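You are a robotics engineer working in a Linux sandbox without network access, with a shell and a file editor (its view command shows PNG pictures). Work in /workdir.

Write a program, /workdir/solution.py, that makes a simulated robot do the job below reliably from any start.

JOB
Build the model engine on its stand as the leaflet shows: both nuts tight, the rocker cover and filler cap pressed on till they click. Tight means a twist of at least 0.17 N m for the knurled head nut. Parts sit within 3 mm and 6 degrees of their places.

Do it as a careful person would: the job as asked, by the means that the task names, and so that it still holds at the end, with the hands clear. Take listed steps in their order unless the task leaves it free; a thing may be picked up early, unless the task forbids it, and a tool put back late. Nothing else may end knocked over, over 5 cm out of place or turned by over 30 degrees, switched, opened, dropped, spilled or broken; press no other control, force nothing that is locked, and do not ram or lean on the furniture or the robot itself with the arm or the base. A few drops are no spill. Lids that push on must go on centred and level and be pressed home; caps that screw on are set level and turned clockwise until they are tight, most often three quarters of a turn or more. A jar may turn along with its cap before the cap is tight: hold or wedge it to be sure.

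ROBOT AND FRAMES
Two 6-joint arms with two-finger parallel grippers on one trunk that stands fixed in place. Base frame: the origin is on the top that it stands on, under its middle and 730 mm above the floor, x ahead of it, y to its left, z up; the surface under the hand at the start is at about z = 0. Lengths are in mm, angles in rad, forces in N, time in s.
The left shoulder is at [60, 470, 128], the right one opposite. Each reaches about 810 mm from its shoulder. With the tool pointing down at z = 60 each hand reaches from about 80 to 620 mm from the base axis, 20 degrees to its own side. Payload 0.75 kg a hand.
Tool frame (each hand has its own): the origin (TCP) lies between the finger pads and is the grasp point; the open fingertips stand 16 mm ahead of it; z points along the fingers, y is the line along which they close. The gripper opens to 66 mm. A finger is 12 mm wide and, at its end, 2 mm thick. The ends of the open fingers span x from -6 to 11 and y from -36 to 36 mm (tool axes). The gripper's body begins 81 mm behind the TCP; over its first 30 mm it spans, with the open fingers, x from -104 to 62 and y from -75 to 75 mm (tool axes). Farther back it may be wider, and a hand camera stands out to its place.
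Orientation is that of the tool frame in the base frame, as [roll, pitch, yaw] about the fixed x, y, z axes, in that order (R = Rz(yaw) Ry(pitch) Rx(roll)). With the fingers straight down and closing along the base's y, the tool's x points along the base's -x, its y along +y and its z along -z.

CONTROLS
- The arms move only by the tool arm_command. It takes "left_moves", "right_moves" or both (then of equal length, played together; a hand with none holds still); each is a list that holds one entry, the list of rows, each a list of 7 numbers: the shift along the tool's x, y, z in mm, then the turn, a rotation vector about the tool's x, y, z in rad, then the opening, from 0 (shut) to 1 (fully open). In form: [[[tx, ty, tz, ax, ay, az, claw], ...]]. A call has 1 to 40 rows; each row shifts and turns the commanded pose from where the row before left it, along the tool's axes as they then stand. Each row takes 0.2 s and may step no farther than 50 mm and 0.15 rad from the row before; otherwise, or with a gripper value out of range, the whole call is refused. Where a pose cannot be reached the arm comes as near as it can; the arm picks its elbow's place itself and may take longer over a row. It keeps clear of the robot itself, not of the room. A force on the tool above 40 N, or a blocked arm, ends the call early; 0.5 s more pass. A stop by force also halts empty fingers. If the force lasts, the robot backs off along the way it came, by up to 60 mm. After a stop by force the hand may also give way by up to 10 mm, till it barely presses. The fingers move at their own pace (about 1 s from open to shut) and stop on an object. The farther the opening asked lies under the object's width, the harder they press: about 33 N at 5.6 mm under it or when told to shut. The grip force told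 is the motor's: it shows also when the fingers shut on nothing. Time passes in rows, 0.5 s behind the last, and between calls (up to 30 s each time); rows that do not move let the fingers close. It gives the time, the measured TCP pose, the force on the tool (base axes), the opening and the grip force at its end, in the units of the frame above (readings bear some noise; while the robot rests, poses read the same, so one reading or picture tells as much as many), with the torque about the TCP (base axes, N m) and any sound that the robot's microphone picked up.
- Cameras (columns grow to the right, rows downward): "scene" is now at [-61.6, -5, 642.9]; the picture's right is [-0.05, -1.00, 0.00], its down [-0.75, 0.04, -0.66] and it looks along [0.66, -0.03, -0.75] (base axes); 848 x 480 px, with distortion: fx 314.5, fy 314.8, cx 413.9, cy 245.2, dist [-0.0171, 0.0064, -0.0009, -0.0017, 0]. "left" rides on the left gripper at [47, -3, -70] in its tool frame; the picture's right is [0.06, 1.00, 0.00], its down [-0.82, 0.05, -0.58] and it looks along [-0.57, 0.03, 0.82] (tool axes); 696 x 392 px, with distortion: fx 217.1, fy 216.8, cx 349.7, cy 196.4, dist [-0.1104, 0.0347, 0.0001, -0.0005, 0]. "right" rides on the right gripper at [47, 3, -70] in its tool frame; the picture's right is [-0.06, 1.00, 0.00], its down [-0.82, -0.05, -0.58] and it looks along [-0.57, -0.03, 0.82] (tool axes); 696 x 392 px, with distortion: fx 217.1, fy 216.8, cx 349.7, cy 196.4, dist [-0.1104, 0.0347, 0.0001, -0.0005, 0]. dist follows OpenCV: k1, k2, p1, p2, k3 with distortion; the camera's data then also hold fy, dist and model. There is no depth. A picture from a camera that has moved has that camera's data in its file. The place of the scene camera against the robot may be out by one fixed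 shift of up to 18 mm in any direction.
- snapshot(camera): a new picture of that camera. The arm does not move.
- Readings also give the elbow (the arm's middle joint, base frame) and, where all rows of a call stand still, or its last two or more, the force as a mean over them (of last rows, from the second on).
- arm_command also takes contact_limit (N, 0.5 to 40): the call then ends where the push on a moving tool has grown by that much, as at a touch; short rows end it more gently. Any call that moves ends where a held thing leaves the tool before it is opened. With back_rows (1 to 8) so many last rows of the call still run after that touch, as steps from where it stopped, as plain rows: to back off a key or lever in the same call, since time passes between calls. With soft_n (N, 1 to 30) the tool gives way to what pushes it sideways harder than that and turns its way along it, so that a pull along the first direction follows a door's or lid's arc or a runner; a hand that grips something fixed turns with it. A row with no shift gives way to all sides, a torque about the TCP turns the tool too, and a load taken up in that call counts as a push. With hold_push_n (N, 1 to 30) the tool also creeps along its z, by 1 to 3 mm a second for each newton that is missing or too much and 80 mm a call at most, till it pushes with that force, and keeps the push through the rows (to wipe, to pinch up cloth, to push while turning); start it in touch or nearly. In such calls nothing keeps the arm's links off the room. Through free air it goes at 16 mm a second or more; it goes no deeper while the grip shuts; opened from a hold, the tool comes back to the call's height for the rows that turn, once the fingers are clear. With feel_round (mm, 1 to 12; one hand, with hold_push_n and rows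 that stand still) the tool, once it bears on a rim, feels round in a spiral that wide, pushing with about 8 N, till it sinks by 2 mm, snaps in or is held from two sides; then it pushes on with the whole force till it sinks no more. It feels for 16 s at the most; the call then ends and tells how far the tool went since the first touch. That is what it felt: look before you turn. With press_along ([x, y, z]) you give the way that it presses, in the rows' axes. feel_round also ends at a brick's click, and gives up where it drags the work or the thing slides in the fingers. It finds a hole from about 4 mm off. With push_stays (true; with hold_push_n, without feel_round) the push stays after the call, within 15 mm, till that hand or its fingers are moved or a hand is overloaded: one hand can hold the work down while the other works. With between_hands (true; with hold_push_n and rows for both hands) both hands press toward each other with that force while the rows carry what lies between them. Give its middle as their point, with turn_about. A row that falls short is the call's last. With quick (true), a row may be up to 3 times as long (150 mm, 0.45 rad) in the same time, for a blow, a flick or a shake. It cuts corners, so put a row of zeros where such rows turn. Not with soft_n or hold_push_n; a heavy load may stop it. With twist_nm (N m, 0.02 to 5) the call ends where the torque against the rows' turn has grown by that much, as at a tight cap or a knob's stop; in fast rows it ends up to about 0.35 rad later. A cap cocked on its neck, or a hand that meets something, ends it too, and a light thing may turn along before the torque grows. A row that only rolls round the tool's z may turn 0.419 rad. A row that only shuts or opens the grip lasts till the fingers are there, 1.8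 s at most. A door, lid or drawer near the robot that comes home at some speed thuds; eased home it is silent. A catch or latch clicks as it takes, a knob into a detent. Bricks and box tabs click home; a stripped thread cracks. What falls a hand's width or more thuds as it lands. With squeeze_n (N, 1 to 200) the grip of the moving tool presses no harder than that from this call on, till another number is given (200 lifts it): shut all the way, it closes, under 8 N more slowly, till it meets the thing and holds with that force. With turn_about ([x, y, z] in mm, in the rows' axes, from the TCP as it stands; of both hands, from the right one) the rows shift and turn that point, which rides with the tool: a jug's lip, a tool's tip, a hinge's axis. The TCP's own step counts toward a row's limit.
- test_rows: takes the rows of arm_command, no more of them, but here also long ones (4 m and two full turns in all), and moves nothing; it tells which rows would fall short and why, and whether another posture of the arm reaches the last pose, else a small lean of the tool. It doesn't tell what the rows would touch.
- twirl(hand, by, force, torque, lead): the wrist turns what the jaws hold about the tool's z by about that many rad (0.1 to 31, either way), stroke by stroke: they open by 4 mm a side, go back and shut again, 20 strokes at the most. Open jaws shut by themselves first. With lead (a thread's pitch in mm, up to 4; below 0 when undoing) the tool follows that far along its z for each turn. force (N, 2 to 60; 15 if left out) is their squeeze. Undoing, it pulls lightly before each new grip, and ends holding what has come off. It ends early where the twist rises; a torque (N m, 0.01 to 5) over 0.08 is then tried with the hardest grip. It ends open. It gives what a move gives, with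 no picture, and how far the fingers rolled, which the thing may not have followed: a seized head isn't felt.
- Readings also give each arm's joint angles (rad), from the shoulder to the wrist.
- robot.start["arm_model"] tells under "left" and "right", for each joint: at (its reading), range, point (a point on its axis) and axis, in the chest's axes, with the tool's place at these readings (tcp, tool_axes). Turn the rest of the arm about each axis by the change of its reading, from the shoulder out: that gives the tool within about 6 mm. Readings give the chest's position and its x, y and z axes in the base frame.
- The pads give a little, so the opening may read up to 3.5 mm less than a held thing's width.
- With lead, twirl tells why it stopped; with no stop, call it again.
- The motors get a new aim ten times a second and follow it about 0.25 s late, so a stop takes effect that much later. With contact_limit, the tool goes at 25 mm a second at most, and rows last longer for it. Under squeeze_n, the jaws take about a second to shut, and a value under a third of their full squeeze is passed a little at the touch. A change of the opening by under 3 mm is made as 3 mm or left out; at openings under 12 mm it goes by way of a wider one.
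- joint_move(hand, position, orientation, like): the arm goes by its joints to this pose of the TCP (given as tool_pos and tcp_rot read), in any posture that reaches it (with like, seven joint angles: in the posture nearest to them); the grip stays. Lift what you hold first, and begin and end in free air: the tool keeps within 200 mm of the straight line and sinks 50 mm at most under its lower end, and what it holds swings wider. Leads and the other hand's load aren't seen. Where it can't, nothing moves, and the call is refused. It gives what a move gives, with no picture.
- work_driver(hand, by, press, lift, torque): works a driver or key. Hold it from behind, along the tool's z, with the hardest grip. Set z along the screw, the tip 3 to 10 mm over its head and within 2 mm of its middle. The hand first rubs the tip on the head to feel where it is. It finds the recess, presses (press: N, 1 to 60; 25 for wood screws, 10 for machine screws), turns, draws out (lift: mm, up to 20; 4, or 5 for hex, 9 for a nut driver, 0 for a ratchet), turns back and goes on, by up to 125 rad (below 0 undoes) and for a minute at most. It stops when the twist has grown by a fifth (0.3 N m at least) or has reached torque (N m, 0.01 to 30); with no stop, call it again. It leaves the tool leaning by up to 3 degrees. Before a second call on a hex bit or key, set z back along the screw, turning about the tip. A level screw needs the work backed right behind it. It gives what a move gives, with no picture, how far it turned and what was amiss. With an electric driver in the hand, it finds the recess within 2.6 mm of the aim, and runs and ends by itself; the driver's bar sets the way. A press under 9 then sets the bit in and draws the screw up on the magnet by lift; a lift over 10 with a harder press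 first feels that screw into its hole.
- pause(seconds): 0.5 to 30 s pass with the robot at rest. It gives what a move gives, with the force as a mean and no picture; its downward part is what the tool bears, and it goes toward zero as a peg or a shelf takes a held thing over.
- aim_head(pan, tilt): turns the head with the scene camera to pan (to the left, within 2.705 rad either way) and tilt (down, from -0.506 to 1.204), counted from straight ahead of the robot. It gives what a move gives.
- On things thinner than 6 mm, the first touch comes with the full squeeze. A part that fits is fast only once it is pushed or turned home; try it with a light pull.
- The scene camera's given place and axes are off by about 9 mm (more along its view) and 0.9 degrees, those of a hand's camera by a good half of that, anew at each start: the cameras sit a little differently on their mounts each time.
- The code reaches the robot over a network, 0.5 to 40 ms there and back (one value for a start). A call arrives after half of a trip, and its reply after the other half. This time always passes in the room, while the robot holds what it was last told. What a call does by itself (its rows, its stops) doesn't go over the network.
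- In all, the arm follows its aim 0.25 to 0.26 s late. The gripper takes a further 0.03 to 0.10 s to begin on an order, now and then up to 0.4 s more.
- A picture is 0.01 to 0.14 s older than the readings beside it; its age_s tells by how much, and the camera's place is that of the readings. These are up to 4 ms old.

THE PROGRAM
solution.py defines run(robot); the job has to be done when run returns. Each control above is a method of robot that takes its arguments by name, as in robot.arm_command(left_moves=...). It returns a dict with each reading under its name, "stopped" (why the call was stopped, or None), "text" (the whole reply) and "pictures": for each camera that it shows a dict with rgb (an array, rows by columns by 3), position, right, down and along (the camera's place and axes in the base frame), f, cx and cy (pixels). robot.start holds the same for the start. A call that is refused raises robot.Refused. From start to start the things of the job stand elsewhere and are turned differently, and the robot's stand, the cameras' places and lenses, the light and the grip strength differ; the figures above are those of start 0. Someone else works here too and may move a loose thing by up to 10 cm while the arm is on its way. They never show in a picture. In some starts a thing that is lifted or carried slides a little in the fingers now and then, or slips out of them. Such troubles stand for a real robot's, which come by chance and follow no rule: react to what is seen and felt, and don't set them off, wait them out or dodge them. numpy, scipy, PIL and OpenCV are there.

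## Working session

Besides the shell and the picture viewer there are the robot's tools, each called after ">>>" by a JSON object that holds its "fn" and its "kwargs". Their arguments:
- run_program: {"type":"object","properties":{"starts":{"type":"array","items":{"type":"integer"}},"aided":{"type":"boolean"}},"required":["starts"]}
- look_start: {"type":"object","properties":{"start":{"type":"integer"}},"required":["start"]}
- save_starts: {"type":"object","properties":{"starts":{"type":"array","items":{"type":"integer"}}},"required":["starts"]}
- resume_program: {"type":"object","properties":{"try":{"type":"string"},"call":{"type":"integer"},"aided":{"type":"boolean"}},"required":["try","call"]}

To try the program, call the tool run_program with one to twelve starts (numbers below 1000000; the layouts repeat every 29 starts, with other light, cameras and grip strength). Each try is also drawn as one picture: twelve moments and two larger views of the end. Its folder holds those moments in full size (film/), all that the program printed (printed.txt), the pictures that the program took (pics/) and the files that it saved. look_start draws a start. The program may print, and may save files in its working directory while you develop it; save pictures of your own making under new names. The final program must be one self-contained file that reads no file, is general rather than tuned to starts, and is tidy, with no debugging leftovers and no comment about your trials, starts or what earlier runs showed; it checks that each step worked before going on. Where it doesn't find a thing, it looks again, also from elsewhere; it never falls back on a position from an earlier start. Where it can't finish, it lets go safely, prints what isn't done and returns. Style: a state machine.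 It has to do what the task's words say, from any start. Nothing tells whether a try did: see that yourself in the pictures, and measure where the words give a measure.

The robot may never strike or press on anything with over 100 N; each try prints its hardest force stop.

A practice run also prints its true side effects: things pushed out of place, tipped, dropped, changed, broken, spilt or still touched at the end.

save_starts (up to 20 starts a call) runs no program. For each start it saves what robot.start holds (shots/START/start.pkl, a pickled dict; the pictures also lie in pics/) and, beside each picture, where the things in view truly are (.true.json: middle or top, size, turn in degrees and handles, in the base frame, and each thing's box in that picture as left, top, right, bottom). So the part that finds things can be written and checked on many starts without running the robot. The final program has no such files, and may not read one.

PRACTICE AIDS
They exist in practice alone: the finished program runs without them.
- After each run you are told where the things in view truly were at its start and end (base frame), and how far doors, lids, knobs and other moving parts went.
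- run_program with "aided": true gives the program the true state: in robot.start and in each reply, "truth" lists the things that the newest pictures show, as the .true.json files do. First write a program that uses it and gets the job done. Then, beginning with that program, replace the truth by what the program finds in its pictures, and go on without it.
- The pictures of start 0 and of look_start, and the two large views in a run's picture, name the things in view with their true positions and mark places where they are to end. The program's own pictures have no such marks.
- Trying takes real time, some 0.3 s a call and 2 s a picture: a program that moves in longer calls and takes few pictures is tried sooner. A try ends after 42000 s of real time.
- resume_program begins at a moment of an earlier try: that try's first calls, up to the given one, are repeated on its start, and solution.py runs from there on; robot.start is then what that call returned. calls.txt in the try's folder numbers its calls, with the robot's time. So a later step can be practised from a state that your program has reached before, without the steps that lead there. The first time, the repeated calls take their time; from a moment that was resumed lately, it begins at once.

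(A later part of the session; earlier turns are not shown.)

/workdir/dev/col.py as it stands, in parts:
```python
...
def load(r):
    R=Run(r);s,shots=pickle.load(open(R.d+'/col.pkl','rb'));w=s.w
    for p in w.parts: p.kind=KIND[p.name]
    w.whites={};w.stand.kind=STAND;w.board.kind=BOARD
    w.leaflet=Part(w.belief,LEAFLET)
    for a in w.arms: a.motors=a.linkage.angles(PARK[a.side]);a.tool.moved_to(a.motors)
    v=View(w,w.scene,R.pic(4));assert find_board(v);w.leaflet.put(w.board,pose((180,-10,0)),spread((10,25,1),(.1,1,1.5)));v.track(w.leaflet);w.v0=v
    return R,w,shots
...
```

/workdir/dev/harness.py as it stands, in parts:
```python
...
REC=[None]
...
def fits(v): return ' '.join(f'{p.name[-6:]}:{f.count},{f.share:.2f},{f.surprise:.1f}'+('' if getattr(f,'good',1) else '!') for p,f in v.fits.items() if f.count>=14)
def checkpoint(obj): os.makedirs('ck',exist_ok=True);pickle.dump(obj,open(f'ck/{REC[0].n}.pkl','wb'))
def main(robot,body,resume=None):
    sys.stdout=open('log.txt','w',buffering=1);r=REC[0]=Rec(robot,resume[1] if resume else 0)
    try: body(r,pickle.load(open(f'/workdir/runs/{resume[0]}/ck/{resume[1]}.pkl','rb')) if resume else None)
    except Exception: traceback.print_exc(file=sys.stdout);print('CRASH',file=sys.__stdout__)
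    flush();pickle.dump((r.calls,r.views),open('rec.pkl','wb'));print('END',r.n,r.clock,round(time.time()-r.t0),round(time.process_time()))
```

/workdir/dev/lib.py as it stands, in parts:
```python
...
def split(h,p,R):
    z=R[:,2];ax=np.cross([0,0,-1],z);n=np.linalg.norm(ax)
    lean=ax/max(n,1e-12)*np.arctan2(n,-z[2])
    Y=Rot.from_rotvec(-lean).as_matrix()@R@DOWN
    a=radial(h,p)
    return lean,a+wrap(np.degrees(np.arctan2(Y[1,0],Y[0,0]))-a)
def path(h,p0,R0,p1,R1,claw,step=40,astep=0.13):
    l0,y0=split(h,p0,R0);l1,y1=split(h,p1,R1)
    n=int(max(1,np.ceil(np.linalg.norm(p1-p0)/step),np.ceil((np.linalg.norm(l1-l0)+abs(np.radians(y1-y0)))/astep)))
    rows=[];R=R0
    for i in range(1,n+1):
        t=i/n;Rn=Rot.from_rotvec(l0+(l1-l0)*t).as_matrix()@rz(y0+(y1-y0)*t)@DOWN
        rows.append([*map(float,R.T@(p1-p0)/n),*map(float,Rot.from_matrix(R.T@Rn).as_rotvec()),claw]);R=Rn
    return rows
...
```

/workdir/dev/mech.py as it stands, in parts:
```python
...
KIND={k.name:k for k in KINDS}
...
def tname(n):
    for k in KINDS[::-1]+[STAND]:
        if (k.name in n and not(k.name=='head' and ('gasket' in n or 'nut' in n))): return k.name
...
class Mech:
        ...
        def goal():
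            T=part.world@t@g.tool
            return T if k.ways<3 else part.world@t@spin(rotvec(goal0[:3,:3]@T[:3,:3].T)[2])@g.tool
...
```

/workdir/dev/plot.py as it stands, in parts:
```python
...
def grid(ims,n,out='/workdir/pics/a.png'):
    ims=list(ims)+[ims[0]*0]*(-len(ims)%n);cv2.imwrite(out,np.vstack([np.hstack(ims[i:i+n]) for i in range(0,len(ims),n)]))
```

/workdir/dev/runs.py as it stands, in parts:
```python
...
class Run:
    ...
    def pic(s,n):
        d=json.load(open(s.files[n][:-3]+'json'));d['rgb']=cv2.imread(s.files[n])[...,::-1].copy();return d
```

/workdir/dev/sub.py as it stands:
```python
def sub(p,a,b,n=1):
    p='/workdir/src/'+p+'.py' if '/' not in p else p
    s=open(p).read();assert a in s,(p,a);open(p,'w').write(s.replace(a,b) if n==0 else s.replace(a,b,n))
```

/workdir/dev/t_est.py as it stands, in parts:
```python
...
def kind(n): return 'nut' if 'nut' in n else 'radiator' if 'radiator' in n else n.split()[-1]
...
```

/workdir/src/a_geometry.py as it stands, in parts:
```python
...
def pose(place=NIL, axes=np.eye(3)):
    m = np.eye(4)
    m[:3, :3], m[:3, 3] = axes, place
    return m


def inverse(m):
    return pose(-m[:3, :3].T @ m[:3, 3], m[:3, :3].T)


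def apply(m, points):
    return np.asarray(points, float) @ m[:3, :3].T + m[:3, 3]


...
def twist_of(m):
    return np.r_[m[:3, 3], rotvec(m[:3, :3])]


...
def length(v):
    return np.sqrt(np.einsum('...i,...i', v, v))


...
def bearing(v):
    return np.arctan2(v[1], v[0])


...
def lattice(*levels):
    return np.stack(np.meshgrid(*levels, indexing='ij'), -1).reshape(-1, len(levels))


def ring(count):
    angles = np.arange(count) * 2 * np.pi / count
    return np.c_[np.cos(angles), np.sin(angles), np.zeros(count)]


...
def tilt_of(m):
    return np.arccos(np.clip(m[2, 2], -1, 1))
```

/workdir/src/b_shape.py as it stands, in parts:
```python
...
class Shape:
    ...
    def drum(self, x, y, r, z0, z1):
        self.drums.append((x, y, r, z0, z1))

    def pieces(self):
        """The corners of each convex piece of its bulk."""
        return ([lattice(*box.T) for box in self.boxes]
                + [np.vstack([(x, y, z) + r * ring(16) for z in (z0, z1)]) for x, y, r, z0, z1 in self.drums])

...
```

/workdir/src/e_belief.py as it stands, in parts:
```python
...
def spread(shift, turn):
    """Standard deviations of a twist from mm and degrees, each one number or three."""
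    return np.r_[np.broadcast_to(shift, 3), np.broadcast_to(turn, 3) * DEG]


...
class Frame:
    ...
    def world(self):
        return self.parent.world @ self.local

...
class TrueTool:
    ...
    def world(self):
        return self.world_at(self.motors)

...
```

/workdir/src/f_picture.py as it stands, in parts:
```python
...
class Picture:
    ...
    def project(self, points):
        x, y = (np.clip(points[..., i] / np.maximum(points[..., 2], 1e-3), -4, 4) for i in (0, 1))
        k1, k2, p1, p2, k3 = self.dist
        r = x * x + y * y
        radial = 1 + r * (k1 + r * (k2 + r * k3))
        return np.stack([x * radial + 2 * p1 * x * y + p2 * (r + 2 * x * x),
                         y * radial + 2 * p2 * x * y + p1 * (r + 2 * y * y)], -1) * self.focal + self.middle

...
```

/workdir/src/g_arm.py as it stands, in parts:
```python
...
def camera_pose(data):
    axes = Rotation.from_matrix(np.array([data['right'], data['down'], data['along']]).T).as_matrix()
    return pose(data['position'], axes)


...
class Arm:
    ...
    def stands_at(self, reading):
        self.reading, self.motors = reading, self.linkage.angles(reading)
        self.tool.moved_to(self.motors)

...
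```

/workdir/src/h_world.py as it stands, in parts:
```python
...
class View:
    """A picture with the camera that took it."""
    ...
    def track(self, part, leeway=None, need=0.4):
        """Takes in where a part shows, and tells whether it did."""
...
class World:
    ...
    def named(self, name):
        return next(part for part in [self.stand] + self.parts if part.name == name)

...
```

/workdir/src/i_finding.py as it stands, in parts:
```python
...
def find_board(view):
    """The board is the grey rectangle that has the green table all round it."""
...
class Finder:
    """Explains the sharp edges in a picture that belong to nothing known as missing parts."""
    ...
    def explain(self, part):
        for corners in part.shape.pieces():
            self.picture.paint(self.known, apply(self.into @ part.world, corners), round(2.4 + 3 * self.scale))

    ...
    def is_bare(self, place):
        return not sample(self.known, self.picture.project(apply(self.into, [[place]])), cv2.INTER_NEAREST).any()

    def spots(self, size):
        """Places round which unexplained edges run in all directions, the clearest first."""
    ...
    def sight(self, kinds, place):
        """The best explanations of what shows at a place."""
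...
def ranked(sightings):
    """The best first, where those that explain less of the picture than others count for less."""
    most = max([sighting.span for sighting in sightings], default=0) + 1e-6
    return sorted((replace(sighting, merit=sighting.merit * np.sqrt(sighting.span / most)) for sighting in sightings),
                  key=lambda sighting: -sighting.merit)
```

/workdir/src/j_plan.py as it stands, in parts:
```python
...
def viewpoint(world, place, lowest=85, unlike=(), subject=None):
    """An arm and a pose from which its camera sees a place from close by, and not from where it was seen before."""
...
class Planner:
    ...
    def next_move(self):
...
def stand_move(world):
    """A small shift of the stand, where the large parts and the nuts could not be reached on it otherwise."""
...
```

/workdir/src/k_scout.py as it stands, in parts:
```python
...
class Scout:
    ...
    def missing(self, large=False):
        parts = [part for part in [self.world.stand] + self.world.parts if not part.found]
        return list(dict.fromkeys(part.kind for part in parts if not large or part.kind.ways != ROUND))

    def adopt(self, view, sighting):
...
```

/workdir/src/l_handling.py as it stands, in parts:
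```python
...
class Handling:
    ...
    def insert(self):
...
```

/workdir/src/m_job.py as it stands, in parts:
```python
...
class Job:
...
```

```bash
cd /workdir && cat dev/harness.py dev/t_survey.py dev/col.py dev/sub.py dev/runs.py dev/ov.py dev/plot.py solution.py; sed -n 1,45p dev/mech.py
```

```text
import sys,pickle,time,os,traceback,glob
import numpy as np
sys.path[:0]=['/workdir/src']
import h_world as hw
np.set_printoptions(suppress=True,linewidth=220,precision=1)
class Rec:
    def __init__(s,robot,n=0):
        s._r=robot;s.Refused=robot.Refused;s.n=n;s.calls=[];s.views=[];s.truth=robot.start.get('truth') or [];s.start={k:v for k,v in robot.start.items() if k!='truth'};s.clock=robot.start.get('clock',0);s.t0=time.time()
    def __getattr__(s,name):
        if name.startswith('_'): raise AttributeError(name)
        def f(**k):
            s.n+=1;t0=time.time()
            try: r=dict(getattr(s._r,name)(**k))
            except s.Refused as e: print(f'  [{s.n}] REFUSED',name,e);raise
            t=r.pop('truth',None)
            if t and name=='snapshot': s.truth=t
            s.clock=r.get('clock',s.clock);s.calls.append((s.n,name,k,{a:b for a,b in r.items() if a!='pictures'},t,time.time()-t0))
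            extra={a:b for a,b in r.items() if not a.startswith(('left','right','chest','head','clock','text','pictures','stopped','stops so','taken'))}
            if r.get('stopped') or extra: print(f'  [{s.n}] {name}',r.get('stopped'),extra)
            return r
        return f
    def __reduce__(s): return (current,())
REC=[None]
def current(): return REC[0]
_vi=hw.View.__init__
def vi(self,world,camera,data):
    _vi(self,world,camera,data);r=REC[0]
    if r is not None:
        flush();r.last=(r.n,'scene' if camera is world.scene else [a.side for a in world.arms if a.camera is camera][0],self)
def flush():
    r=REC[0];l=r.__dict__.pop('last',None)
    if l: r.views.append((l[0],l[1],[(p.name,f.outline.pixels.astype('f4'),getattr(f,'hits',None),f.share,f.surprise,f.relative,getattr(f,'good',None)) for p,f in l[2].fits.items() if f.count>=14],l[2].camera.world))
hw.View.__init__=vi
def fits(v): return ' '.join(f'{p.name[-6:]}:{f.count},{f.share:.2f},{f.surprise:.1f}'+('' if getattr(f,'good',1) else '!') for p,f in v.fits.items() if f.count>=14)
def checkpoint(obj): os.makedirs('ck',exist_ok=True);pickle.dump(obj,open(f'ck/{REC[0].n}.pkl','wb'))
def main(robot,body,resume=None):
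    sys.stdout=open('log.txt','w',buffering=1);r=REC[0]=Rec(robot,resume[1] if resume else 0)
    try: body(r,pickle.load(open(f'/workdir/runs/{resume[0]}/ck/{resume[1]}.pkl','rb')) if resume else None)
    except Exception: traceback.print_exc(file=sys.stdout);print('CRASH',file=sys.__stdout__)
    flush();pickle.dump((r.calls,r.views),open('rec.pkl','wb'));print('END',r.n,r.clock,round(time.time()-r.t0),round(time.process_time()))
from col import *
from m_job import *
class Fake:
    def __init__(s,start,d): s.start,s.d=start,d
    def aim_head(s,**k): pass
    def snapshot(s,**k): return {'pictures':{'scene':s.d}}
_ad=Scout.adopt;LOG=[]
def ad(s,v,b): LOG.append(f'{b.kind.name[-5:]}{b.merit:.2f}');return _ad(s,v,b)
Scout.adopt=ad
for a in sys.argv[1:]:
    if a[0]=='r': R=Run('016_start'+a[1:]);st=pickle.load(open(f'shots/{a[1:]}/start.pkl','rb'));d=R.pic(4);T=R.by[4][4]
    else: st=pickle.load(open(f'shots/{a}/start.pkl','rb'));d=st['pictures']['scene'];import json;T=json.load(open(f'shots/{a}/pics/000_scene.true.json'))['things']
    w=World(Fake(st,d));t0=time.time();LOG.clear()
    if a[0]=='r':
        for arm in w.arms: arm.stands_at(PARKED[arm.side])
    Scout(w).survey(0);o=[]
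    for t in T:
        k=tname(t['name'])
        if k and (k=='stand' or KIND[k].ways<3):
            p=w.named(k);e=twist_of(inverse(p.kind.most_like(tpose(t),p.world))@p.world)
            if not p.found or length(e[:3])>25 or abs(e[5])>.07: o.append(k+(' MISSING' if not p.found else f' {e[:3]} {e[5]/DEG:.0f}'))
    print(a,f'{time.time()-t0:.0f}s',w.board.found,*LOG,'|',*o,flush=True)
import sys;sys.path[:0]=['/workdir/dev','/workdir/src']
from mech import *
from runs import Run
from plot import grid
DIRS=[os.path.basename(d) for d in sorted(glob.glob('/workdir/runs/016_*'),key=lambda d:int(d.split('start')[1]))]
def load(r):
    R=Run(r);s,shots=pickle.load(open(R.d+'/col.pkl','rb'));w=s.w
    for p in w.parts: p.kind=KIND[p.name]
    w.whites={};w.stand.kind=STAND;w.board.kind=BOARD
    w.leaflet=Part(w.belief,LEAFLET)
    for a in w.arms: a.motors=a.linkage.angles(PARK[a.side]);a.tool.moved_to(a.motors)
    v=View(w,w.scene,R.pic(4));assert find_board(v);w.leaflet.put(w.board,pose((180,-10,0)),spread((10,25,1),(.1,1,1.5)));v.track(w.leaflet);w.v0=v
    return R,w,shots
def shots_of(r):
    R,w,shots=load(r)
    for n,side,motors,place in shots:
        for a,m in zip(w.arms,motors): a.motors=m;a.tool.moved_to(m)
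        arm=[a for a in w.arms if a.side==side][0];ts=R.by[n][4];t=min(ts,key=lambda t:length(np.array(t['centre'])-place))
        yield R,w,n,arm,place,t,ts
def crop(pic,uv,half,z):
    im=cv2.warpAffine(np.ascontiguousarray(pic['rgb'][...,::-1]),np.array([[z,0,(half-uv[0])*z],[0,z,(half-uv[1])*z]],float),(int(2*half*z),)*2,flags=cv2.INTER_CUBIC);return im
if __name__=='__main__':
    ims=[];plain={}
    for r in DIRS:
        for R,w,n,arm,place,t,ts in shots_of(r):
            d=R.pic(n);uv=Picture(d).project(apply(inverse(arm.camera.world),t['centre']));im=cv2.rotate(crop(d,uv,40,2),cv2.ROTATE_180);cv2.putText(im,f"{r[9:]}/{n} T{t['tilt']}",(2,12),0,.4,(0,255,255))
            if t['tilt']>3: ims.append(im)
            else: plain.setdefault(t['name'],[]).append(im)
    grid(ims[::2]+[i for k,v in plain.items() if 'cover' not in k for i in v[::max(1,len(v)//4)][:4]],8)
def sub(p,a,b,n=1):
    p='/workdir/src/'+p+'.py' if '/' not in p else p
    s=open(p).read();assert a in s,(p,a);open(p,'w').write(s.replace(a,b) if n==0 else s.replace(a,b,n))
import glob,pickle,json,cv2,numpy as np,os
def rundir(r): return f'/workdir/runs/{r}' if os.path.isdir(f'/workdir/runs/{r}') else sorted(glob.glob(f'/workdir/runs/{r}*'))[-1]
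class Run:
    def __init__(s,r):
        s.d=rundir(r);s.calls,s.views=pickle.load(open(s.d+'/rec.pkl','rb'));s.by={c[0]:c for c in s.calls}
        fs=sorted(glob.glob(s.d+'/pics/*.png'),key=lambda f:int(os.path.basename(f).split('_')[0]));sn=[c[0] for c in s.calls if c[1]=='snapshot'];s.files=dict(zip(sn,fs[len(fs)-len(sn):]))
    def pic(s,n):
        d=json.load(open(s.files[n][:-3]+'json'));d['rgb']=cv2.imread(s.files[n])[...,::-1].copy();return d
# usage: ov.py run [-z zoom] [-c cols] [-p partname] [-n] calls...
import sys,pickle,glob,cv2,numpy as np,argparse
sys.path.insert(0,'/workdir/dev')
from plot import grid
ap=argparse.ArgumentParser();ap.add_argument('run');ap.add_argument('calls',nargs='+');ap.add_argument('-z',type=float,default=1);ap.add_argument('-c',type=int,default=2);ap.add_argument('-p');ap.add_argument('-n',action='store_true');ap.add_argument('-s',type=int,default=400);a=ap.parse_args()
from runs import Run;R=Run(a.run);V={v[0]:v for v in R.views};ims=[];ns=[]
for c in a.calls: ns+=[n for n in V if int(c.split('-')[0])<=n<=int(c.split('-')[-1])]
for n in ns:
    _,cam,fs=V[n][:3];im=cv2.imread(R.files[n]);im=(255*(im/255.)**.75).astype(np.uint8);z=a.z;o=np.zeros(2);size=(int(696*z),int(392*z))
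    if cam=='scene': o=np.array([76,44.])
    if a.p:
        f=[f for f in fs if a.p in f[0]];size=(a.s,a.s);o=((f[0][1].min(0)+f[0][1].max(0))/2 if f else np.array([348,150]))-a.s/2/z
    im=cv2.warpAffine(im,np.array([[z,0,-o[0]*z],[0,z,-o[1]*z]],float),size,flags=cv2.INTER_CUBIC if z>1 else cv2.INTER_AREA)
    for f in ([] if a.n else fs):
        for p,h in zip((f[1]-o)*z,f[2] if f[2] is not None else np.ones(len(f[1]))): cv2.circle(im,(int(p[0]*16),int(p[1]*16)),12 if z<=1 else 18,((0,255,0) if f[6] is not False else (0,255,255)) if h>.5 else (255,0,255),-1,cv2.LINE_AA,4)
    if cam!='scene': im=cv2.rotate(im,cv2.ROTATE_180)
    cv2.putText(im,str(n),(4,16),0,.6,(0,255,255),2);ims.append(im)
grid(ims,min(a.c,len(ims)))
import numpy as np,cv2
COL=[(200,0,0),(0,0,220),(0,150,0),(0,140,220),(150,0,150),(120,120,0),(0,0,0)]
def plot(series,title='',w=480,h=240,line=True):
    im=np.full((h,w,3),255,np.uint8);S=[(np.arange(len(s)),np.array(s)) if not isinstance(s,tuple) else (np.array(s[0]),np.array(s[1])) for s in series]
    x0,x1=min(s[0].min() for s in S),max(s[0].max() for s in S);y0,y1=min(s[1].min() for s in S),max(s[1].max() for s in S)
    f=lambda x,y:np.c_[40+(x-x0)/(x1-x0+1e-9)*(w-50),h-18-(y-y0)/(y1-y0+1e-9)*(h-36)].astype(np.int32)
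    if y0<0<y1: cv2.polylines(im,[f(np.array([x0,x1]),np.zeros(2))],0,(180,180,180))
    for s,c in zip(S,COL):
        p=f(*s)
        if line: cv2.polylines(im,[p],0,c,1,cv2.LINE_AA)
        for a in p: cv2.circle(im,tuple(map(int,a)),2,c,-1)
    for t,p in((title,(60,12)),(f'{y1:.3g}',(0,22)),(f'{y0:.3g}',(0,h-18)),(f'{x0:.3g}',(40,h-3)),(f'{x1:.3g}',(w-40,h-3))): cv2.putText(im,t,p,0,.4,(0,0,0))
    return im
def grid(ims,n,out='/workdir/pics/a.png'):
    ims=list(ims)+[ims[0]*0]*(-len(ims)%n);cv2.imwrite(out,np.vstack([np.hstack(ims[i:i+n]) for i in range(0,len(ims),n)]))
import sys; sys.path[:0]=['/workdir/dev']
import harness,x_col
def run(robot): harness.main(robot,x_col.body)
from harness import *
from j_plan import *
import harness
KIND={k.name:k for k in KINDS}
PARK={'left':pose((270,380,230),DOWN),'right':pose((300,-400,230),DOWN)}
MOVED=spread((25,25,1),(1,1,8))
def tname(n):
    for k in KINDS[::-1]+[STAND]:
        if (k.name in n and not(k.name=='head' and ('gasket' in n or 'nut' in n))): return k.name
def tpose(t):
    k=tname(t['name']);c=t['centre'];T=pose([c[0],c[1],t['foot_top_z'][0]],rot(t['yaw']*DEG*Z))
    return T@pose(8*X) if k=='stand' else T@pose(-3.5*Y) if k=='head' else T
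class Mech:
    def __init__(s,robot):
        s.robot=robot;s.w=w=World(robot);s.i=0
        for a in w.arms: a.take_aim(a.linkage.angles(PARK[a.side]))
        robot.aim_head(pan=0,tilt=1.0);d=robot.snapshot(camera='scene')['pictures']['scene'];w.scene.put(GROUND,camera_pose(d),spread((7,7,11),.7))
        for t in robot.truth:
            k=tname(t['name'])
            if not k: continue
            p=next(p for p in [w.stand]+w.parts if p.name==k and not p.found);p.put(GROUND,tpose(t),spread((2,2,.4),(.2,.2,1.5)));p.found=True
        g=w.named('gasket').world;w.board.put(GROUND,pose(g[:3,3]*(1,1,0),g[:3,:3])@spin(90*DEG)@pose((-30,-212,0)),spread((3,3,.1),(.01,.01,1)))
        v=View(w,w.scene,d)
        for p in [w.stand,w.named('block'),w.named('head'),w.named('gasket'),w.named('rocker cover'),w.board]: v.track(p)
        print(fits(v))
        for a,near in zip(w.arms,('block','head')):
            for p,yaw,lean,h in((w.named(near),-70,0,150),(w.named(near),60,0,130),(w.stand,100,25,190),(w.stand,0,20,190),(w.stand,-100,25,190)):
                d=(p.world[:3,3]-a.linkage.shoulder)*(1,1,0);R=rot(bearing(d)*Z)@rot(-lean*DEG*Y)@rot(yaw*DEG*Z)@DOWN
                T=lifted(a,pose(p.world[:3,3]*(1,1,0)+h*Z-unit(d)*h*np.tan(lean*DEG)*.7,R),0)
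                s.fly(a,T);v=s.look(a,(p,MOVED),tag='cal')
                if not yaw: w.check_mount(a,robot.snapshot(camera=a.side)['pictures'][a.side])
            print(a.tool.errors[:2]/DEG,a.camera.local[:3,3]);s.fly(a,PARK[a.side])
    def look(s,arm,*focus,tag=''):
        w=s.w;v=w.view(arm)
        for p,lee in focus: v.track(p,lee)
        for p in w.present():
            if p not in v.fits and p.kind.ways<3 and not isinstance(p.parent,TrueTool) and (arm is None or length((inverse(arm.camera.world)@p.world)[:3,3])<300): v.track(p,None,.5)
        print(f'  [{s.robot.n}] {tag} look',fits(v));return v
    def truth(s,p):
        c=apply(p.world,Z*p.kind.height/2);ts=[t for t in s.robot.truth if tname(t['name'])==p.name]
        if ts: t=min(ts,key=lambda t:length(t['centre']-c));return f"true {t['centre']} {t['foot_top_z']} y{t['yaw']} T{t['tilt']} | me {apply(p.world,(-8*(p.name=='stand'),3.5*(p.name=='head'),0)) } y{bearing(p.world[:3,0])/DEG:.1f} T{tilt_of(p.world)/DEG:.1f}"
    def fly(s,arm,goal,held=None):
        pts=hand_points(arm.opening if held is None else arm.width)
        if held: pts=np.vstack([pts,apply(held.local,held.shape.filling(10))])
        arm.follow(air_way(arm,Relief(s.w,[held]),goal,pts),1)
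```

```bash
cd /workdir && cat > /tmp/e1.py <<'EOF'
import sys;sys.path.insert(0,'/workdir/dev')
from sub import sub
sub('k_scout','''        finder = Finder(view)
        for size, least in ((50, 0.5), (30, 0.38)):
            for _, place in finder.spots(size)[:16]:
                if self.missing(True) and finder.is_bare(place):
                    for best in ranked(finder.sight(self.missing(True), place))[:1]:
                        if best.merit > least and (part := self.adopt(view, best)).found:
                            finder.explain(part)
''','''        for kind in sorted(self.missing(True), key=lambda kind: -kind.size):
            finder, sightings = Finder(view), []
            for _, place in finder.spots(np.clip(0.7 * kind.size, 28, 50))[:14]:
                sightings += finder.sight([kind], place)
                if any(sighting.merit > 0.75 for sighting in sightings):
                    break
            best = max(sightings, key=lambda sighting: sighting.merit, default=None)
            if best and best.merit > 0.42:
                self.adopt(view, best)
''')
sub('c_kit','s.drum(38, -333, 5, 0, 23)','s.drum(44, -329, 7, 0, 23)')
sub('c_kit','s.drum(-5, 0, 42, 0, 250)','s.drum(-5, 0, 42, 0, 480)')
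sub('l_handling','''

TIGHT = 0.32  # N m as read: what is asked for, a margin, and the wrist's own friction
''','')
sub('l_handling','SLID = spread(3, 6)\n',"SLID = spread(3, 6)\nTIGHT = 0.32  # N m as read: what is asked for, a margin, and the wrist's own friction\n")
EOF
python3 /tmp/e1.py; export OMP_NUM_THREADS=1; (python3 dev/t_survey.py r1 r2 r4 r6 r7 r8 > /tmp/a.txt 2>&1 &  python3 dev/t_survey.py r11 r12 r20 r22 r24 r28 > /tmp/b.txt 2>&1; wait); cat /tmp/a.txt /tmp/b.txt
```

```text
r1 20s True stand0.67 block0.91 asket0.91 head0.81 iator0.60 | rocker cover MISSING
r2 21s True stand0.73 block0.91 asket0.92 head0.79 cover0.75 iator0.65 |
r4 17s True stand0.67 block0.86 asket0.87 head0.77 cover0.76 iator0.67 | stand [ 3.1 27.7  0.3] -0 block [  7.1 -32.3   0.5] 2 gasket [ -0.3 -28.8   0.1] 0 head [ 9.  34.8  0.2] -1 radiator [  3.7 -30.5  -0.1] 1 rocker cover [17.1 26.8 -2.7] 1
r6 21s True stand0.67 block0.84 asket0.83 head0.79 cover0.64 iator0.60 |
r7 16s True stand0.63 block0.89 asket0.84 head0.79 cover0.88 iator0.62 |
r8 17s True stand0.60 block0.85 asket0.82 head0.77 cover0.86 iator0.57 |
r11 22s True stand0.68 block0.90 asket0.89 head0.74 cover0.76 iator0.60 |
r12 18s True stand0.68 block0.88 asket0.90 head0.80 cover0.83 iator0.62 |
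r20 20s True stand0.67 block0.85 asket0.84 head0.78 cover0.71 iator0.64 |
r22 20s True stand0.68 block0.86 asket0.82 head0.77 cover0.66 iator0.62 |
r24 18s True stand0.73 block0.95 asket0.91 head0.84 cover0.86 iator0.64 |
r28 16s True block0.90 asket0.86 head0.81 cover0.86 iator0.69 | stand MISSING
```

```bash
cd /workdir && export OMP_NUM_THREADS=1; cat > /tmp/t.py <<'EOF'
import sys;sys.path[:0]=['/workdir/dev']
from col import *
from m_job import *
class Fake:
    def __init__(s,start,d): s.start,s.d=start,d
    def aim_head(s,**k): pass
    def snapshot(s,**k): return {'pictures':{'scene':s.d}}
ims=[]
for a,k in (('28',STAND),('1',KIND['rocker cover'])):
    R=Run('016_start'+a);st=pickle.load(open(f'shots/{a}/start.pkl','rb'));d=R.pic(4);T=R.by[4][4]
    w=World(Fake(st,d))
    for arm in w.arms: arm.stands_at(PARKED[arm.side])
    w.scene.put(GROUND, camera_pose(d), spread((7, 7, 11), 0.7));v=View(w,w.scene,d);find_board(v)
    w.leaflet.put(w.board, pose((178, 0, 0)), spread((10, 25, 1), (0.1, 1, 1.5)));v.track(w.leaflet)
    f=Finder(v);print([t['centre'] for t in T if tname(t['name'])==k.name]);im=d['rgb'][...,::-1].copy()
    for i,(s,p) in enumerate(f.spots(np.clip(.7*k.size,28,50))[:20]):
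        ss=f.sight([k],p);print(i,round(s,2),p,[(round(float(x.merit),2),x.world[:2,3]) for x in sorted(ss,key=lambda x:-x.merit)[:1]])
        cv2.putText(im,str(i),tuple(v.picture.project(apply(f.into,p)).astype(int)),0,.4,(0,255,255))
    ims.append(im[100:400,150:700])
grid(ims,2)
EOF
python3 /tmp/t.py
```

```text
[[266.0, -49.0, 70.0]]
0 0.33 [492.6 116.4  14. ] [(0.2, array([442.5, 203.7]))]
1 0.3 [492.5 242.4  14. ] [(0.2, array([426.4, 192. ]))]
2 0.28 [ 490.8 -257.6   14. ] [(0.19, array([ 486.7, -227.9]))]
3 0.24 [382.5 230.3  14. ] [(0.2, array([457.6, 226.9]))]
4 0.24 [384.6 116.3  14. ] [(0.18, array([443.8, 186.6]))]
5 0.24 [ 350.8 -207.7   14. ] [(0.2, array([ 465.3, -215.3]))]
6 0.19 [ 288.9 -407.8   14. ] [(0.12, array([ 318.7, -315.6]))]
7 0.19 [ 338.8 -361.7   14. ] [(0.18, array([ 348., -289.]))]
8 0.17 [ 454.8 -305.7   14. ] [(0.24, array([ 487.5, -216.5]))]
9 0.16 [ 380.9 -427.7   14. ] [(0.14, array([ 338.6, -316.8]))]
10 0.15 [236.5 204.2  14. ] [(0.13, array([224. , 116.6]))]
11 0.15 [532.5 336.4  14. ] [(0.21, array([463.6, 228.4]))]
12 0.14 [ 472.9 -401.7   14. ] [(0.23, array([ 441.1, -299.3]))]
13 0.14 [224.5 366.2  14. ] [(0.08, array([225.9, 291.6]))]
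14 0.1 [292.5 346.2  14. ] [(0.15, array([378.2, 306.8]))]
15 0.09 [368.6  16.3  14. ] [(0.23, array([255.1, -37.7]))]
16 0.08 [390.5 378.3  14. ] [(0.17, array([401.8, 271.1]))]
[[234.0, -62.0, 21.0]]
0 0.5 [410.3  41.2  14. ] []
1 0.44 [398.2 109.2  14. ] [(0.37, array([387.3, 133.9]))]
2 0.44 [ 354.5 -142.9   14. ] [(0.18, array([ 323.6, -108.7]))]
3 0.44 [504.1 225.3  14. ] [(0.46, array([501.8, 193.4]))]
4 0.43 [490.2 109.3  14. ] [(0.53, array([487.8, 114.1]))]
5 0.43 [ 422.5 -118.8   14. ] []
6 0.42 [422.3  -0.8  14. ] []
7 0.42 [ 502.6 -254.7   14. ] [(0.15, array([ 553.5, -249.9]))]
8 0.39 [382.1 217.2  14. ] [(0.38, array([387.2, 183.2]))]
9 0.39 [ 242.7 -367.    14. ] []
10 0.39 [456.  337.2  14. ] []
11 0.37 [ 492.8 -444.7   14. ] []
12 0.36 [292.1 195.1  14. ] []
13 0.35 [ 476.6 -232.7   14. ] []
14 0.31 [394.1 179.2  14. ] [(0.38, array([387.1, 183.2]))]
15 0.31 [ 466.7 -306.7   14. ] []
16 0.3 [238. 339.  14.] []
17 0.3 [ 346.6 -262.9   14. ] []
18 0.28 [550.  317.4  14. ] [(0.07, array([511.9, 309.2]))]
19 0.25 [ 376.7 -364.8   14. ] []
```

View /workdir/pics/a.png

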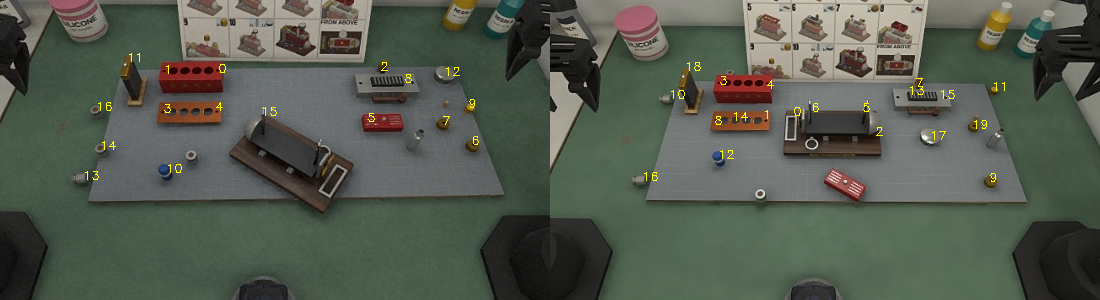

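```bash
cd /workdir && cat > /tmp/e1.py <<'EOF'
import sys;sys.path.insert(0,'/workdir/dev')
from sub import sub
sub('c_kit','s.drum(-5, 0, 42, 0, 480)','s.drum(-5, 0, 42, 0, 250)')
sub('j_plan','''    CLUTTER = lattice((250, 400), (-700, 700), [150])
''','''    CLUTTER, MAST = lattice((250, 400), (-700, 700), [150]), 40 * ring(12) + 700 * Z
''')
sub('j_plan','for corners in board] + ROBOT.pieces()','for corners in board] + ROBOT.pieces() + [self.MAST]')
sub('k_scout','spread((7, 7, 11), 0.7)','spread((9, 9, 11), 0.85)')
EOF
python3 /tmp/e1.py; export OMP_NUM_THREADS=1; (python3 dev/t_survey.py r1 r28 0 3 5 9 10 13 14 > /tmp/a.txt 2>&1 &  python3 dev/t_survey.py 15 16 17 18 19 21 23 25 27 > /tmp/b.txt 2>&1; wait); cat /tmp/a.txt /tmp/b.txt
cat > dev/x_job.py <<'EOF'
from harness import *
from m_job import *
import harness,m_job
from mech import tname,tpose
def truth(p):
    r=REC[0];c=p.middle;ts=[t for t in r.truth if tname(t['name'])==p.name]
    me=f"me {apply(p.world,(-8*(p.name=='stand'),3.5*(p.name=='head'),p.kind.height/2))} z{p.world[2,3]:.1f} y{bearing(p.world[:3,0])/DEG:.1f} T{tilt_of(p.world)/DEG:.1f}"
    if not ts: return me
    t=min(ts,key=lambda t:length(t['centre']-c));return me+f" | true {t['centre']} {t['foot_top_z']} y{t['yaw']} T{t['tilt']}"
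_look=World.look
def look(s,arm,*focus):
    v=_look(s,arm,*focus);print(f'  [{REC[0].n}] look {arm.side[0] if arm else "s"}',fits(v));return v
World.look=look
_adopt=Scout.adopt
def adopt(s,v,b):
    p=_adopt(s,v,b);print(f'  ADOPT {p.name} {b.merit:.2f}',p.found,truth(p));return p
Scout.adopt=adopt
_insp=Scout.inspect
def inspect(s,place): print('  inspect',place);return _insp(s,place)
Scout.inspect=inspect
STOP=[None]
def wrapped(name):
    f=getattr(Job,name)
    def g(s):
        r=REC[0];h=s.handling
        if r.calls and r.calls[-1][1] in('snapshot','arm_command','pause'): checkpoint((s,name))
        print(f'== [{r.n}] t={r.clock:.0f} real={time.time()-r.t0:.0f} {name.upper()}',s.steps[0][0].name if s.steps else '',truth(h.part) if h else '')
        if name=='pick': m=h.move;print(f'   move {h.part.name} {m.arm.side} cost {m.cost:.1f} mounts {m.mounts} lean {[round(180-tilt_of(e@m.grasp.tool)/DEG) for e in (m.start,m.goal)]} goal {m.goal[:3,3]} T{tilt_of(m.goal)/DEG:.0f}')
        if STOP[0] and STOP[0](s,name): print('STOPPED BY TEST');return None
        return f(s)
    g.__name__=name;setattr(Job,name,g)
for n in 'survey calibrate search choose pick set_down insert push screw tighten check recover finish review'.split():
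    if hasattr(Job,n): wrapped(n)
def body(robot,obj):
    job,name=obj or (Job(robot),'survey')
    job.run(getattr(job,name))
    print('LEFT',[k.name for k,_ in job.steps],job.trouble,file=sys.__stdout__)
EOF
cat > solution.py <<'EOF'
import sys; sys.path[:0]=['/workdir/dev']
import harness,x_job
def run(robot): harness.main(robot,x_job.body)
EOF
cat > dev/t_plan.py <<'EOF'
from col import *
from m_job import *
for r in sys.argv[1:]:
    R,w,shots=load('016_start'+r);t0=time.time();m=stand_move(w);o=[f'stand {time.time()-t0:.1f}s']
    if m.arm: o.append(f'{m.arm.side} {m.cost:.1f} {twist_of(inverse(m.start)@m.goal)*(1,1,1,57,57,57)}');w.stand.local=m.goal
    for k in KINDS:
        for seat in k.seats:
            ps=[p for p in w.parts if p.kind is k and p.found and not getattr(p,'mounted',False)]
            if not ps: o.append(k.name+' none');continue
            p=ps[0];t0=time.time();m=Planner(w,p,w.named(k.host).world@pose(seat)).next_move()
            o.append(f'{k.name[-5:]}:'+(f'{m.arm.side[0]}{m.cost:.1f}{"" if m.mounts else "D"}/{round(180-tilt_of(m.goal@m.grasp.tool)/DEG)}' if m.arm else 'NO')+(f'({time.time()-t0:.0f}s)' if time.time()-t0>1.5 else ''))
            p.put(w.named(k.host),pose(seat),spread(1,1));p.mounted=True
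    t0=time.time();viewpoint(w,np.array([400.,100,14]));print(r,*o,f'vp {time.time()-t0:.1f}s',flush=True)
EOF
python3 dev/t_plan.py 1 2 4 6 7 8 11 12 20 22 24 28
```

```text
r1 13s True stand0.67 block0.91 asket0.91 head0.81 cover0.85 iator0.60 |
r28 16s True stand0.70 block0.91 asket0.87 head0.81 cover0.86 iator0.69 |
0 20s True stand0.72 asket0.91 head0.81 cover0.90 | stand [309.4 113.9  -0. ] 67 block MISSING radiator MISSING
3 20s True stand0.67 block0.89 asket0.90 head0.79 cover0.81 iator0.66 |
5 16s True stand0.67 block0.89 asket0.84 head0.79 cover0.89 | block [ -2.6 -25.5   0. ] 1 head [10.5 28.1  0.1] 0 radiator MISSING rocker cover [-27.6  -7.9  -0. ] 1
9 15s True stand0.67 block0.90 asket0.93 head0.80 cover0.89 iator0.67 |
10 22s True stand0.61 block0.86 asket0.90 head0.79 cover0.71 iator0.61 |
13 15s True stand0.70 block0.91 asket0.92 head0.84 cover0.85 iator0.64 |
14 15s True stand0.61 block0.87 asket0.86 head0.80 cover0.89 iator0.62 |
15 15s True stand0.70 block0.90 asket0.89 head0.79 cover0.89 iator0.64 |
16 16s True stand0.63 block0.91 asket0.94 head0.82 cover0.81 iator0.70 | block [  9.2 -26.    0. ] 1 gasket [  9.2 -24.8   0.1] 0 radiator [ 12.  -27.4  -0. ] -0
17 16s True stand0.66 block0.93 asket0.91 head0.81 cover0.88 | radiator MISSING
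18 18s True stand0.69 block0.88 asket0.89 head0.82 cover0.78 iator0.61 |
19 17s True stand0.65 block0.87 asket0.86 head0.81 cover0.81 iator0.66 |
21 17s True stand0.67 block0.83 asket0.83 head0.79 cover0.82 iator0.64 |
23 23s True stand0.70 block0.89 asket0.88 head0.74 cover0.81 iator0.64 |
25 18s True stand0.66 block0.85 asket0.85 head0.78 cover0.88 iator0.47 |
27 16s True stand0.63 block0.92 asket0.90 head0.79 cover0.88 | radiator MISSING
1 stand 0.3s iator:l0.6/0 ilter:l1.9/20 block:l2.3/20 iston:l1.8/10 iston:l1.6/10 iston:l1.5/20 iston:r1.2/10 asket:l1.7/20 head:r0.9/0 nut:r1.2/10 nut:r0.9/0 cover:r1.8/20 r cap:r0.8/0 stack:r0.5/0 eaner:r1.0/10 vp 0.3s
2 stand 2.9s right 11.3 [-73.2  32.3   3.   -0.1   0.7 -23.9] iator:l1.0/0 ilter:r2.2/20 block:l2.7/30 iston:r0.6/0 iston:r0.8/0 iston:l1.7/20 iston:l2.5/30 asket:l2.3/30 head:r0.8/0 nut:r0.7/0 nut:r0.7/0 cover:r0.9/0 r cap:r0.5/0 stack:r0.5/0 eaner:r0.5/0 vp 0.2s
4 stand 0.3s iator:l0.6/0 ilter:l1.9/10 block:l2.0/20 iston:l1.8/10 iston:r0.5/0 iston:l1.6/20 iston:l2.3/20 asket:l1.7/20 head:r0.9/0 nut:l1.2/10 nut:r1.1/0 cover:r0.8/0 r cap:r0.5/0 stack:r0.5/0 eaner:NO(3s) vp 0.3s
6 stand 4.7s right 5.1 [  8.4 -43.2  -0.1   0.    0.1 -11.9] iator:l3.1/30 ilter:l1.8/10 block:l2.7/30 iston:l1.8/10 iston:l1.6/10 iston:l1.0/10 iston:l1.3/10 asket:l2.2/20 head:r0.9/0 nut:r0.7/0 nut:r0.7/0 cover:r0.9/0 r cap:r0.5/0 stack:r0.5/0 eaner:r0.5/0 vp 0.2s
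7 stand 2.6s right 4.6 [ 44.   -0.9  -0.3  -0.1   0.2 -23.9] iator:l2.7/30 ilter:l1.9/10 block:l1.8/20 iston:r1.5/10 iston:l1.0/10 iston:l1.0/10 piston none asket:l1.4/10 head:r0.8/0 nut:r0.7/0 nut:r0.7/0 cover:r0.9/0 r cap:r2.3/20 stack:r1.0/10 eaner:r0.5/0 vp 0.3s
8 stand 0.4s iator:l0.6/0 ilter:l2.0/20 block:l2.3/20 iston:l1.2/10 iston:l1.5/10 iston:l1.5/20 iston:l2.3/30 asket:l1.7/20 head:r0.9/0 nut:r1.4/10 nut:r0.7/0 cover:r1.0/0 r cap:r0.5/0 stack:r0.5/0 eaner:r1.1/10 vp 0.3s
11 stand 3.8s right 2.5 [  5.2 -31.6   0.6  -0.2  -0.    0. ] iator:l0.6/0 ilter:l2.1/20 block:l2.9/30 iston:l1.7/20 iston:l1.5/20 iston:l2.1/30 iston:r0.7/0 asket:l2.2/30 head:r0.9/0 nut:r0.8/0 nut:r1.2/10 cover:NO r cap:r0.5/0 stack:r0.5/0 eaner:r1.0/10 vp 0.2s
12 stand 0.4s iator:l0.6/0 ilter:r1.9/10 block:l2.3/20 iston:l1.2/10 iston:r0.5/0 iston:l1.6/20 iston:l2.4/30 asket:l1.7/20 head:r0.9/0 nut:l1.3/10 nut:r0.7/0 cover:r0.7/0 r cap:r0.5/0 stack:r0.5/0 eaner:r5.1/30 vp 0.4s
20 stand 3.2s right 4.6 [-3.2 43.9  0.   0.  -0.1 -0. ] iator:l2.4/30 ilter:l3.0D/0(2s) block:l1.9/20 iston:l1.5/10 iston:l1.4/10 iston:r1.0/10 iston:l0.9/0 asket:l1.6/10 head:r1.2/10 nut:r0.7/0 nut:r1.7/20 cover:r1.3/10 r cap:l1.5/10 stack:r1.7/20 eaner:r1.3/10 vp 0.3s
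22 stand 0.2s iator:l0.6/0 ilter:l3.3/0 block:l1.7/10 iston:l0.7/0 iston:l1.0/0 iston:l1.0/10 iston:r1.6/10 asket:l1.2/10 head:r0.8/0 nut:r0.7/0 nut:NO(3s) cover:r0.9/0 r cap:r0.5/0 stack:r0.5/0 eaner:r0.7/0 vp 0.1s
24 stand 0.3s iator:l2.2/30 ilter:l2.4/30 block:l1.1/10 iston:l1.7/10 iston:l1.0/10 iston:l0.5/0 iston:l0.5/0 asket:l1.1/10 head:r0.8/0 nut:r0.7/0 nut:r0.7/0 cover:r0.9/0 r cap:r3.0/30 stack:r1.0/10 eaner:r0.5/0 vp 0.2s
28 stand 0.3s iator:l2.3/30 ilter:r2.8/30 block:l1.8/20 iston:l1.5/10 iston:l1.0/10 iston:l0.8/0 iston:l0.7/0 asket:l1.2/10 head:r0.6/0 nut:r0.7/0 nut:r0.9/0 cover:r0.8/0 r cap:r0.5/0 stack:r0.4/0 eaner:r0.6/0 vp 0.2s
```

>>> {"fn": "run_program", "kwargs": {"starts": [26,14], "aided": true}}

```text
start 26: the program ran to its end; ended at 449 s after 318 calls; force stops 0; side effects: none; picture: runs/017_start26/film.png
truly, at the start (base frame, mm): engine display stand middle [362.0, -39.0, 70.0], turned -90.0 degrees; model engine block middle [463.0, 96.0, 30.0], turned 86.0 degrees; model piston middle [303.0, 182.0, 21.0], turned -160.0 degrees; model piston middle [243.0, 259.0, 21.0], turned -155.0 degrees; model piston middle [462.0, 225.0, 21.0], turned 145.0 degrees; model head gasket middle [392.0, 165.0, 19.0], turned -90.0 degrees; model cylinder head middle [461.0, -252.0, 28.0], turned -90.0 degrees; model air cleaner middle [271.0, -227.0, 18.0], turned 59.0 degrees; model exhaust stack middle [437.0, -425.0, 39.0], turned -2.0 degrees; model radiator core middle [452.0, 283.0, 54.0], turned -90.0 degrees; model oil filter middle [210.0, 171.0, 26.0], turned 34.0 degrees; knurled head nut middle [260.0, 116.0, 16.0], turned -149.0 degrees; knurled head nut middle [248.0, 3.0, 16.0], turned -48.0 degrees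; model rocker cover middle [216.0, -343.0, 21.0], turned -48.0 degrees; model filler cap middle [373.0, -238.0, 16.0], turned 26.0 degrees; engine project board middle [362.0, -47.0, 12.0], turned -90.0 degrees
truly, at the end (base frame, mm): engine display stand middle [360.0, -41.0, 70.0], turned -89.0 degrees; model engine block middle [360.0, -50.0, 74.0], turned 91.0 degrees; model piston middle [507.0, 300.0, 21.0], turned -83.0 degrees; model piston middle [303.0, 182.0, 21.0], turned -160.0 degrees; model piston middle [361.0, -87.0, 82.0], turned -146.0 degrees; model piston middle [462.0, 225.0, 21.0], turned 145.0 degrees; model head gasket middle [392.0, 165.0, 19.0], turned -90.0 degrees; model cylinder head middle [461.0, -252.0, 28.0], turned -90.0 degrees; model air cleaner middle [271.0, -227.0, 18.0], turned 59.0 degrees; model exhaust stack middle [437.0, -425.0, 39.0], turned -2.0 degrees; model radiator core middle [358.0, 48.0, 70.0], turned -89.0 degrees; model oil filter middle [317.0, 2.0, 42.0], turned -49.0 degrees; knurled head nut middle [260.0, 116.0, 16.0], turned -149.0 degrees; knurled head nut middle [248.0, 3.0, 16.0], turned -48.0 degrees; model rocker cover middle [216.0, -343.0, 21.0], turned -48.0 degrees; model filler cap middle [373.0, -238.0, 16.0], turned 26.0 degrees
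LEFT ['piston', 'piston', 'piston', 'piston', 'gasket', 'head', 'nut', 'nut', 'rocker cover', 'filler cap', 'exhaust stack', 'air cleaner'] the piston stuck in its bore

start 14: the program ran to its end; ended at 479 s after 195 calls; force stops 1, the hardest at 46 N; side effects: none; picture: runs/017_start14/film.png
truly, at the start (base frame, mm): engine display stand middle [404.0, -19.0, 70.0], turned -99.0 degrees; model engine block middle [473.0, 177.0, 30.0], turned -90.0 degrees; model piston middle [242.0, 26.0, 21.0], turned -99.0 degrees; model piston middle [219.0, 123.0, 21.0], turned 135.0 degrees; model piston middle [289.0, 338.0, 21.0], turned -89.0 degrees; model piston middle [262.0, -78.0, 21.0], turned 100.0 degrees; model head gasket middle [388.0, 177.0, 19.0], turned -90.0 degrees; model cylinder head middle [456.0, -240.0, 28.0], turned -90.0 degrees; model air cleaner middle [354.0, -332.0, 18.0], turned -139.0 degrees; model exhaust stack middle [230.0, -310.0, 39.0], turned -37.0 degrees; model radiator core middle [448.0, 295.0, 54.0], turned -90.0 degrees; model oil filter middle [248.0, 286.0, 26.0], turned 120.0 degrees; knurled head nut middle [487.0, -351.0, 16.0], turned 40.0 degrees; knurled head nut middle [506.0, -446.0, 7.0], turned 39.0 degrees; model rocker cover middle [267.0, -396.0, 21.0], turned -138.0 degrees; model filler cap middle [232.0, -13.0, 16.0], turned -62.0 degrees
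truly, at the end (base frame, mm): engine display stand middle [282.0, 120.0, 71.0], turned 90.0 degrees; model engine block middle [479.0, 215.0, 30.0], turned -90.0 degrees; model piston middle [239.0, -3.0, 21.0], turned -70.0 degrees; model piston middle [174.0, 16.0, 10.0], turned -75.0 degrees; model piston middle [288.0, 338.0, 21.0], turned -89.0 degrees; model piston middle [261.0, -78.0, 21.0], turned 100.0 degrees; model head gasket middle [333.0, 191.0, 10.0], turned -118.0 degrees; model cylinder head middle [455.0, -240.0, 28.0], turned -90.0 degrees; model air cleaner middle [354.0, -332.0, 18.0], turned -139.0 degrees; model exhaust stack middle [230.0, -310.0, 39.0], turned -37.0 degrees; model radiator core middle [448.0, 295.0, 54.0], turned -90.0 degrees; model oil filter middle [248.0, 286.0, 26.0], turned 120.0 degrees; knurled head nut middle [486.0, -351.0, 16.0], turned 40.0 degrees; knurled head nut middle [506.0, -446.0, 7.0], turned 39.0 degrees; model rocker cover middle [266.0, -396.0, 21.0], turned -138.0 degrees; model filler cap middle [229.0, -19.0, 16.0], turned -67.0 degrees
LEFT ['radiator', 'oil filter', 'block', 'piston', 'piston', 'piston', 'piston', 'gasket', 'head', 'nut', 'nut', 'rocker cover', 'filler cap', 'exhaust stack', 'air cleaner'] stopped in row 20 (left hand): the force on the tool passed its limit at 46 N (the readings are from after the stop); the commanded pose is now the measured one
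```

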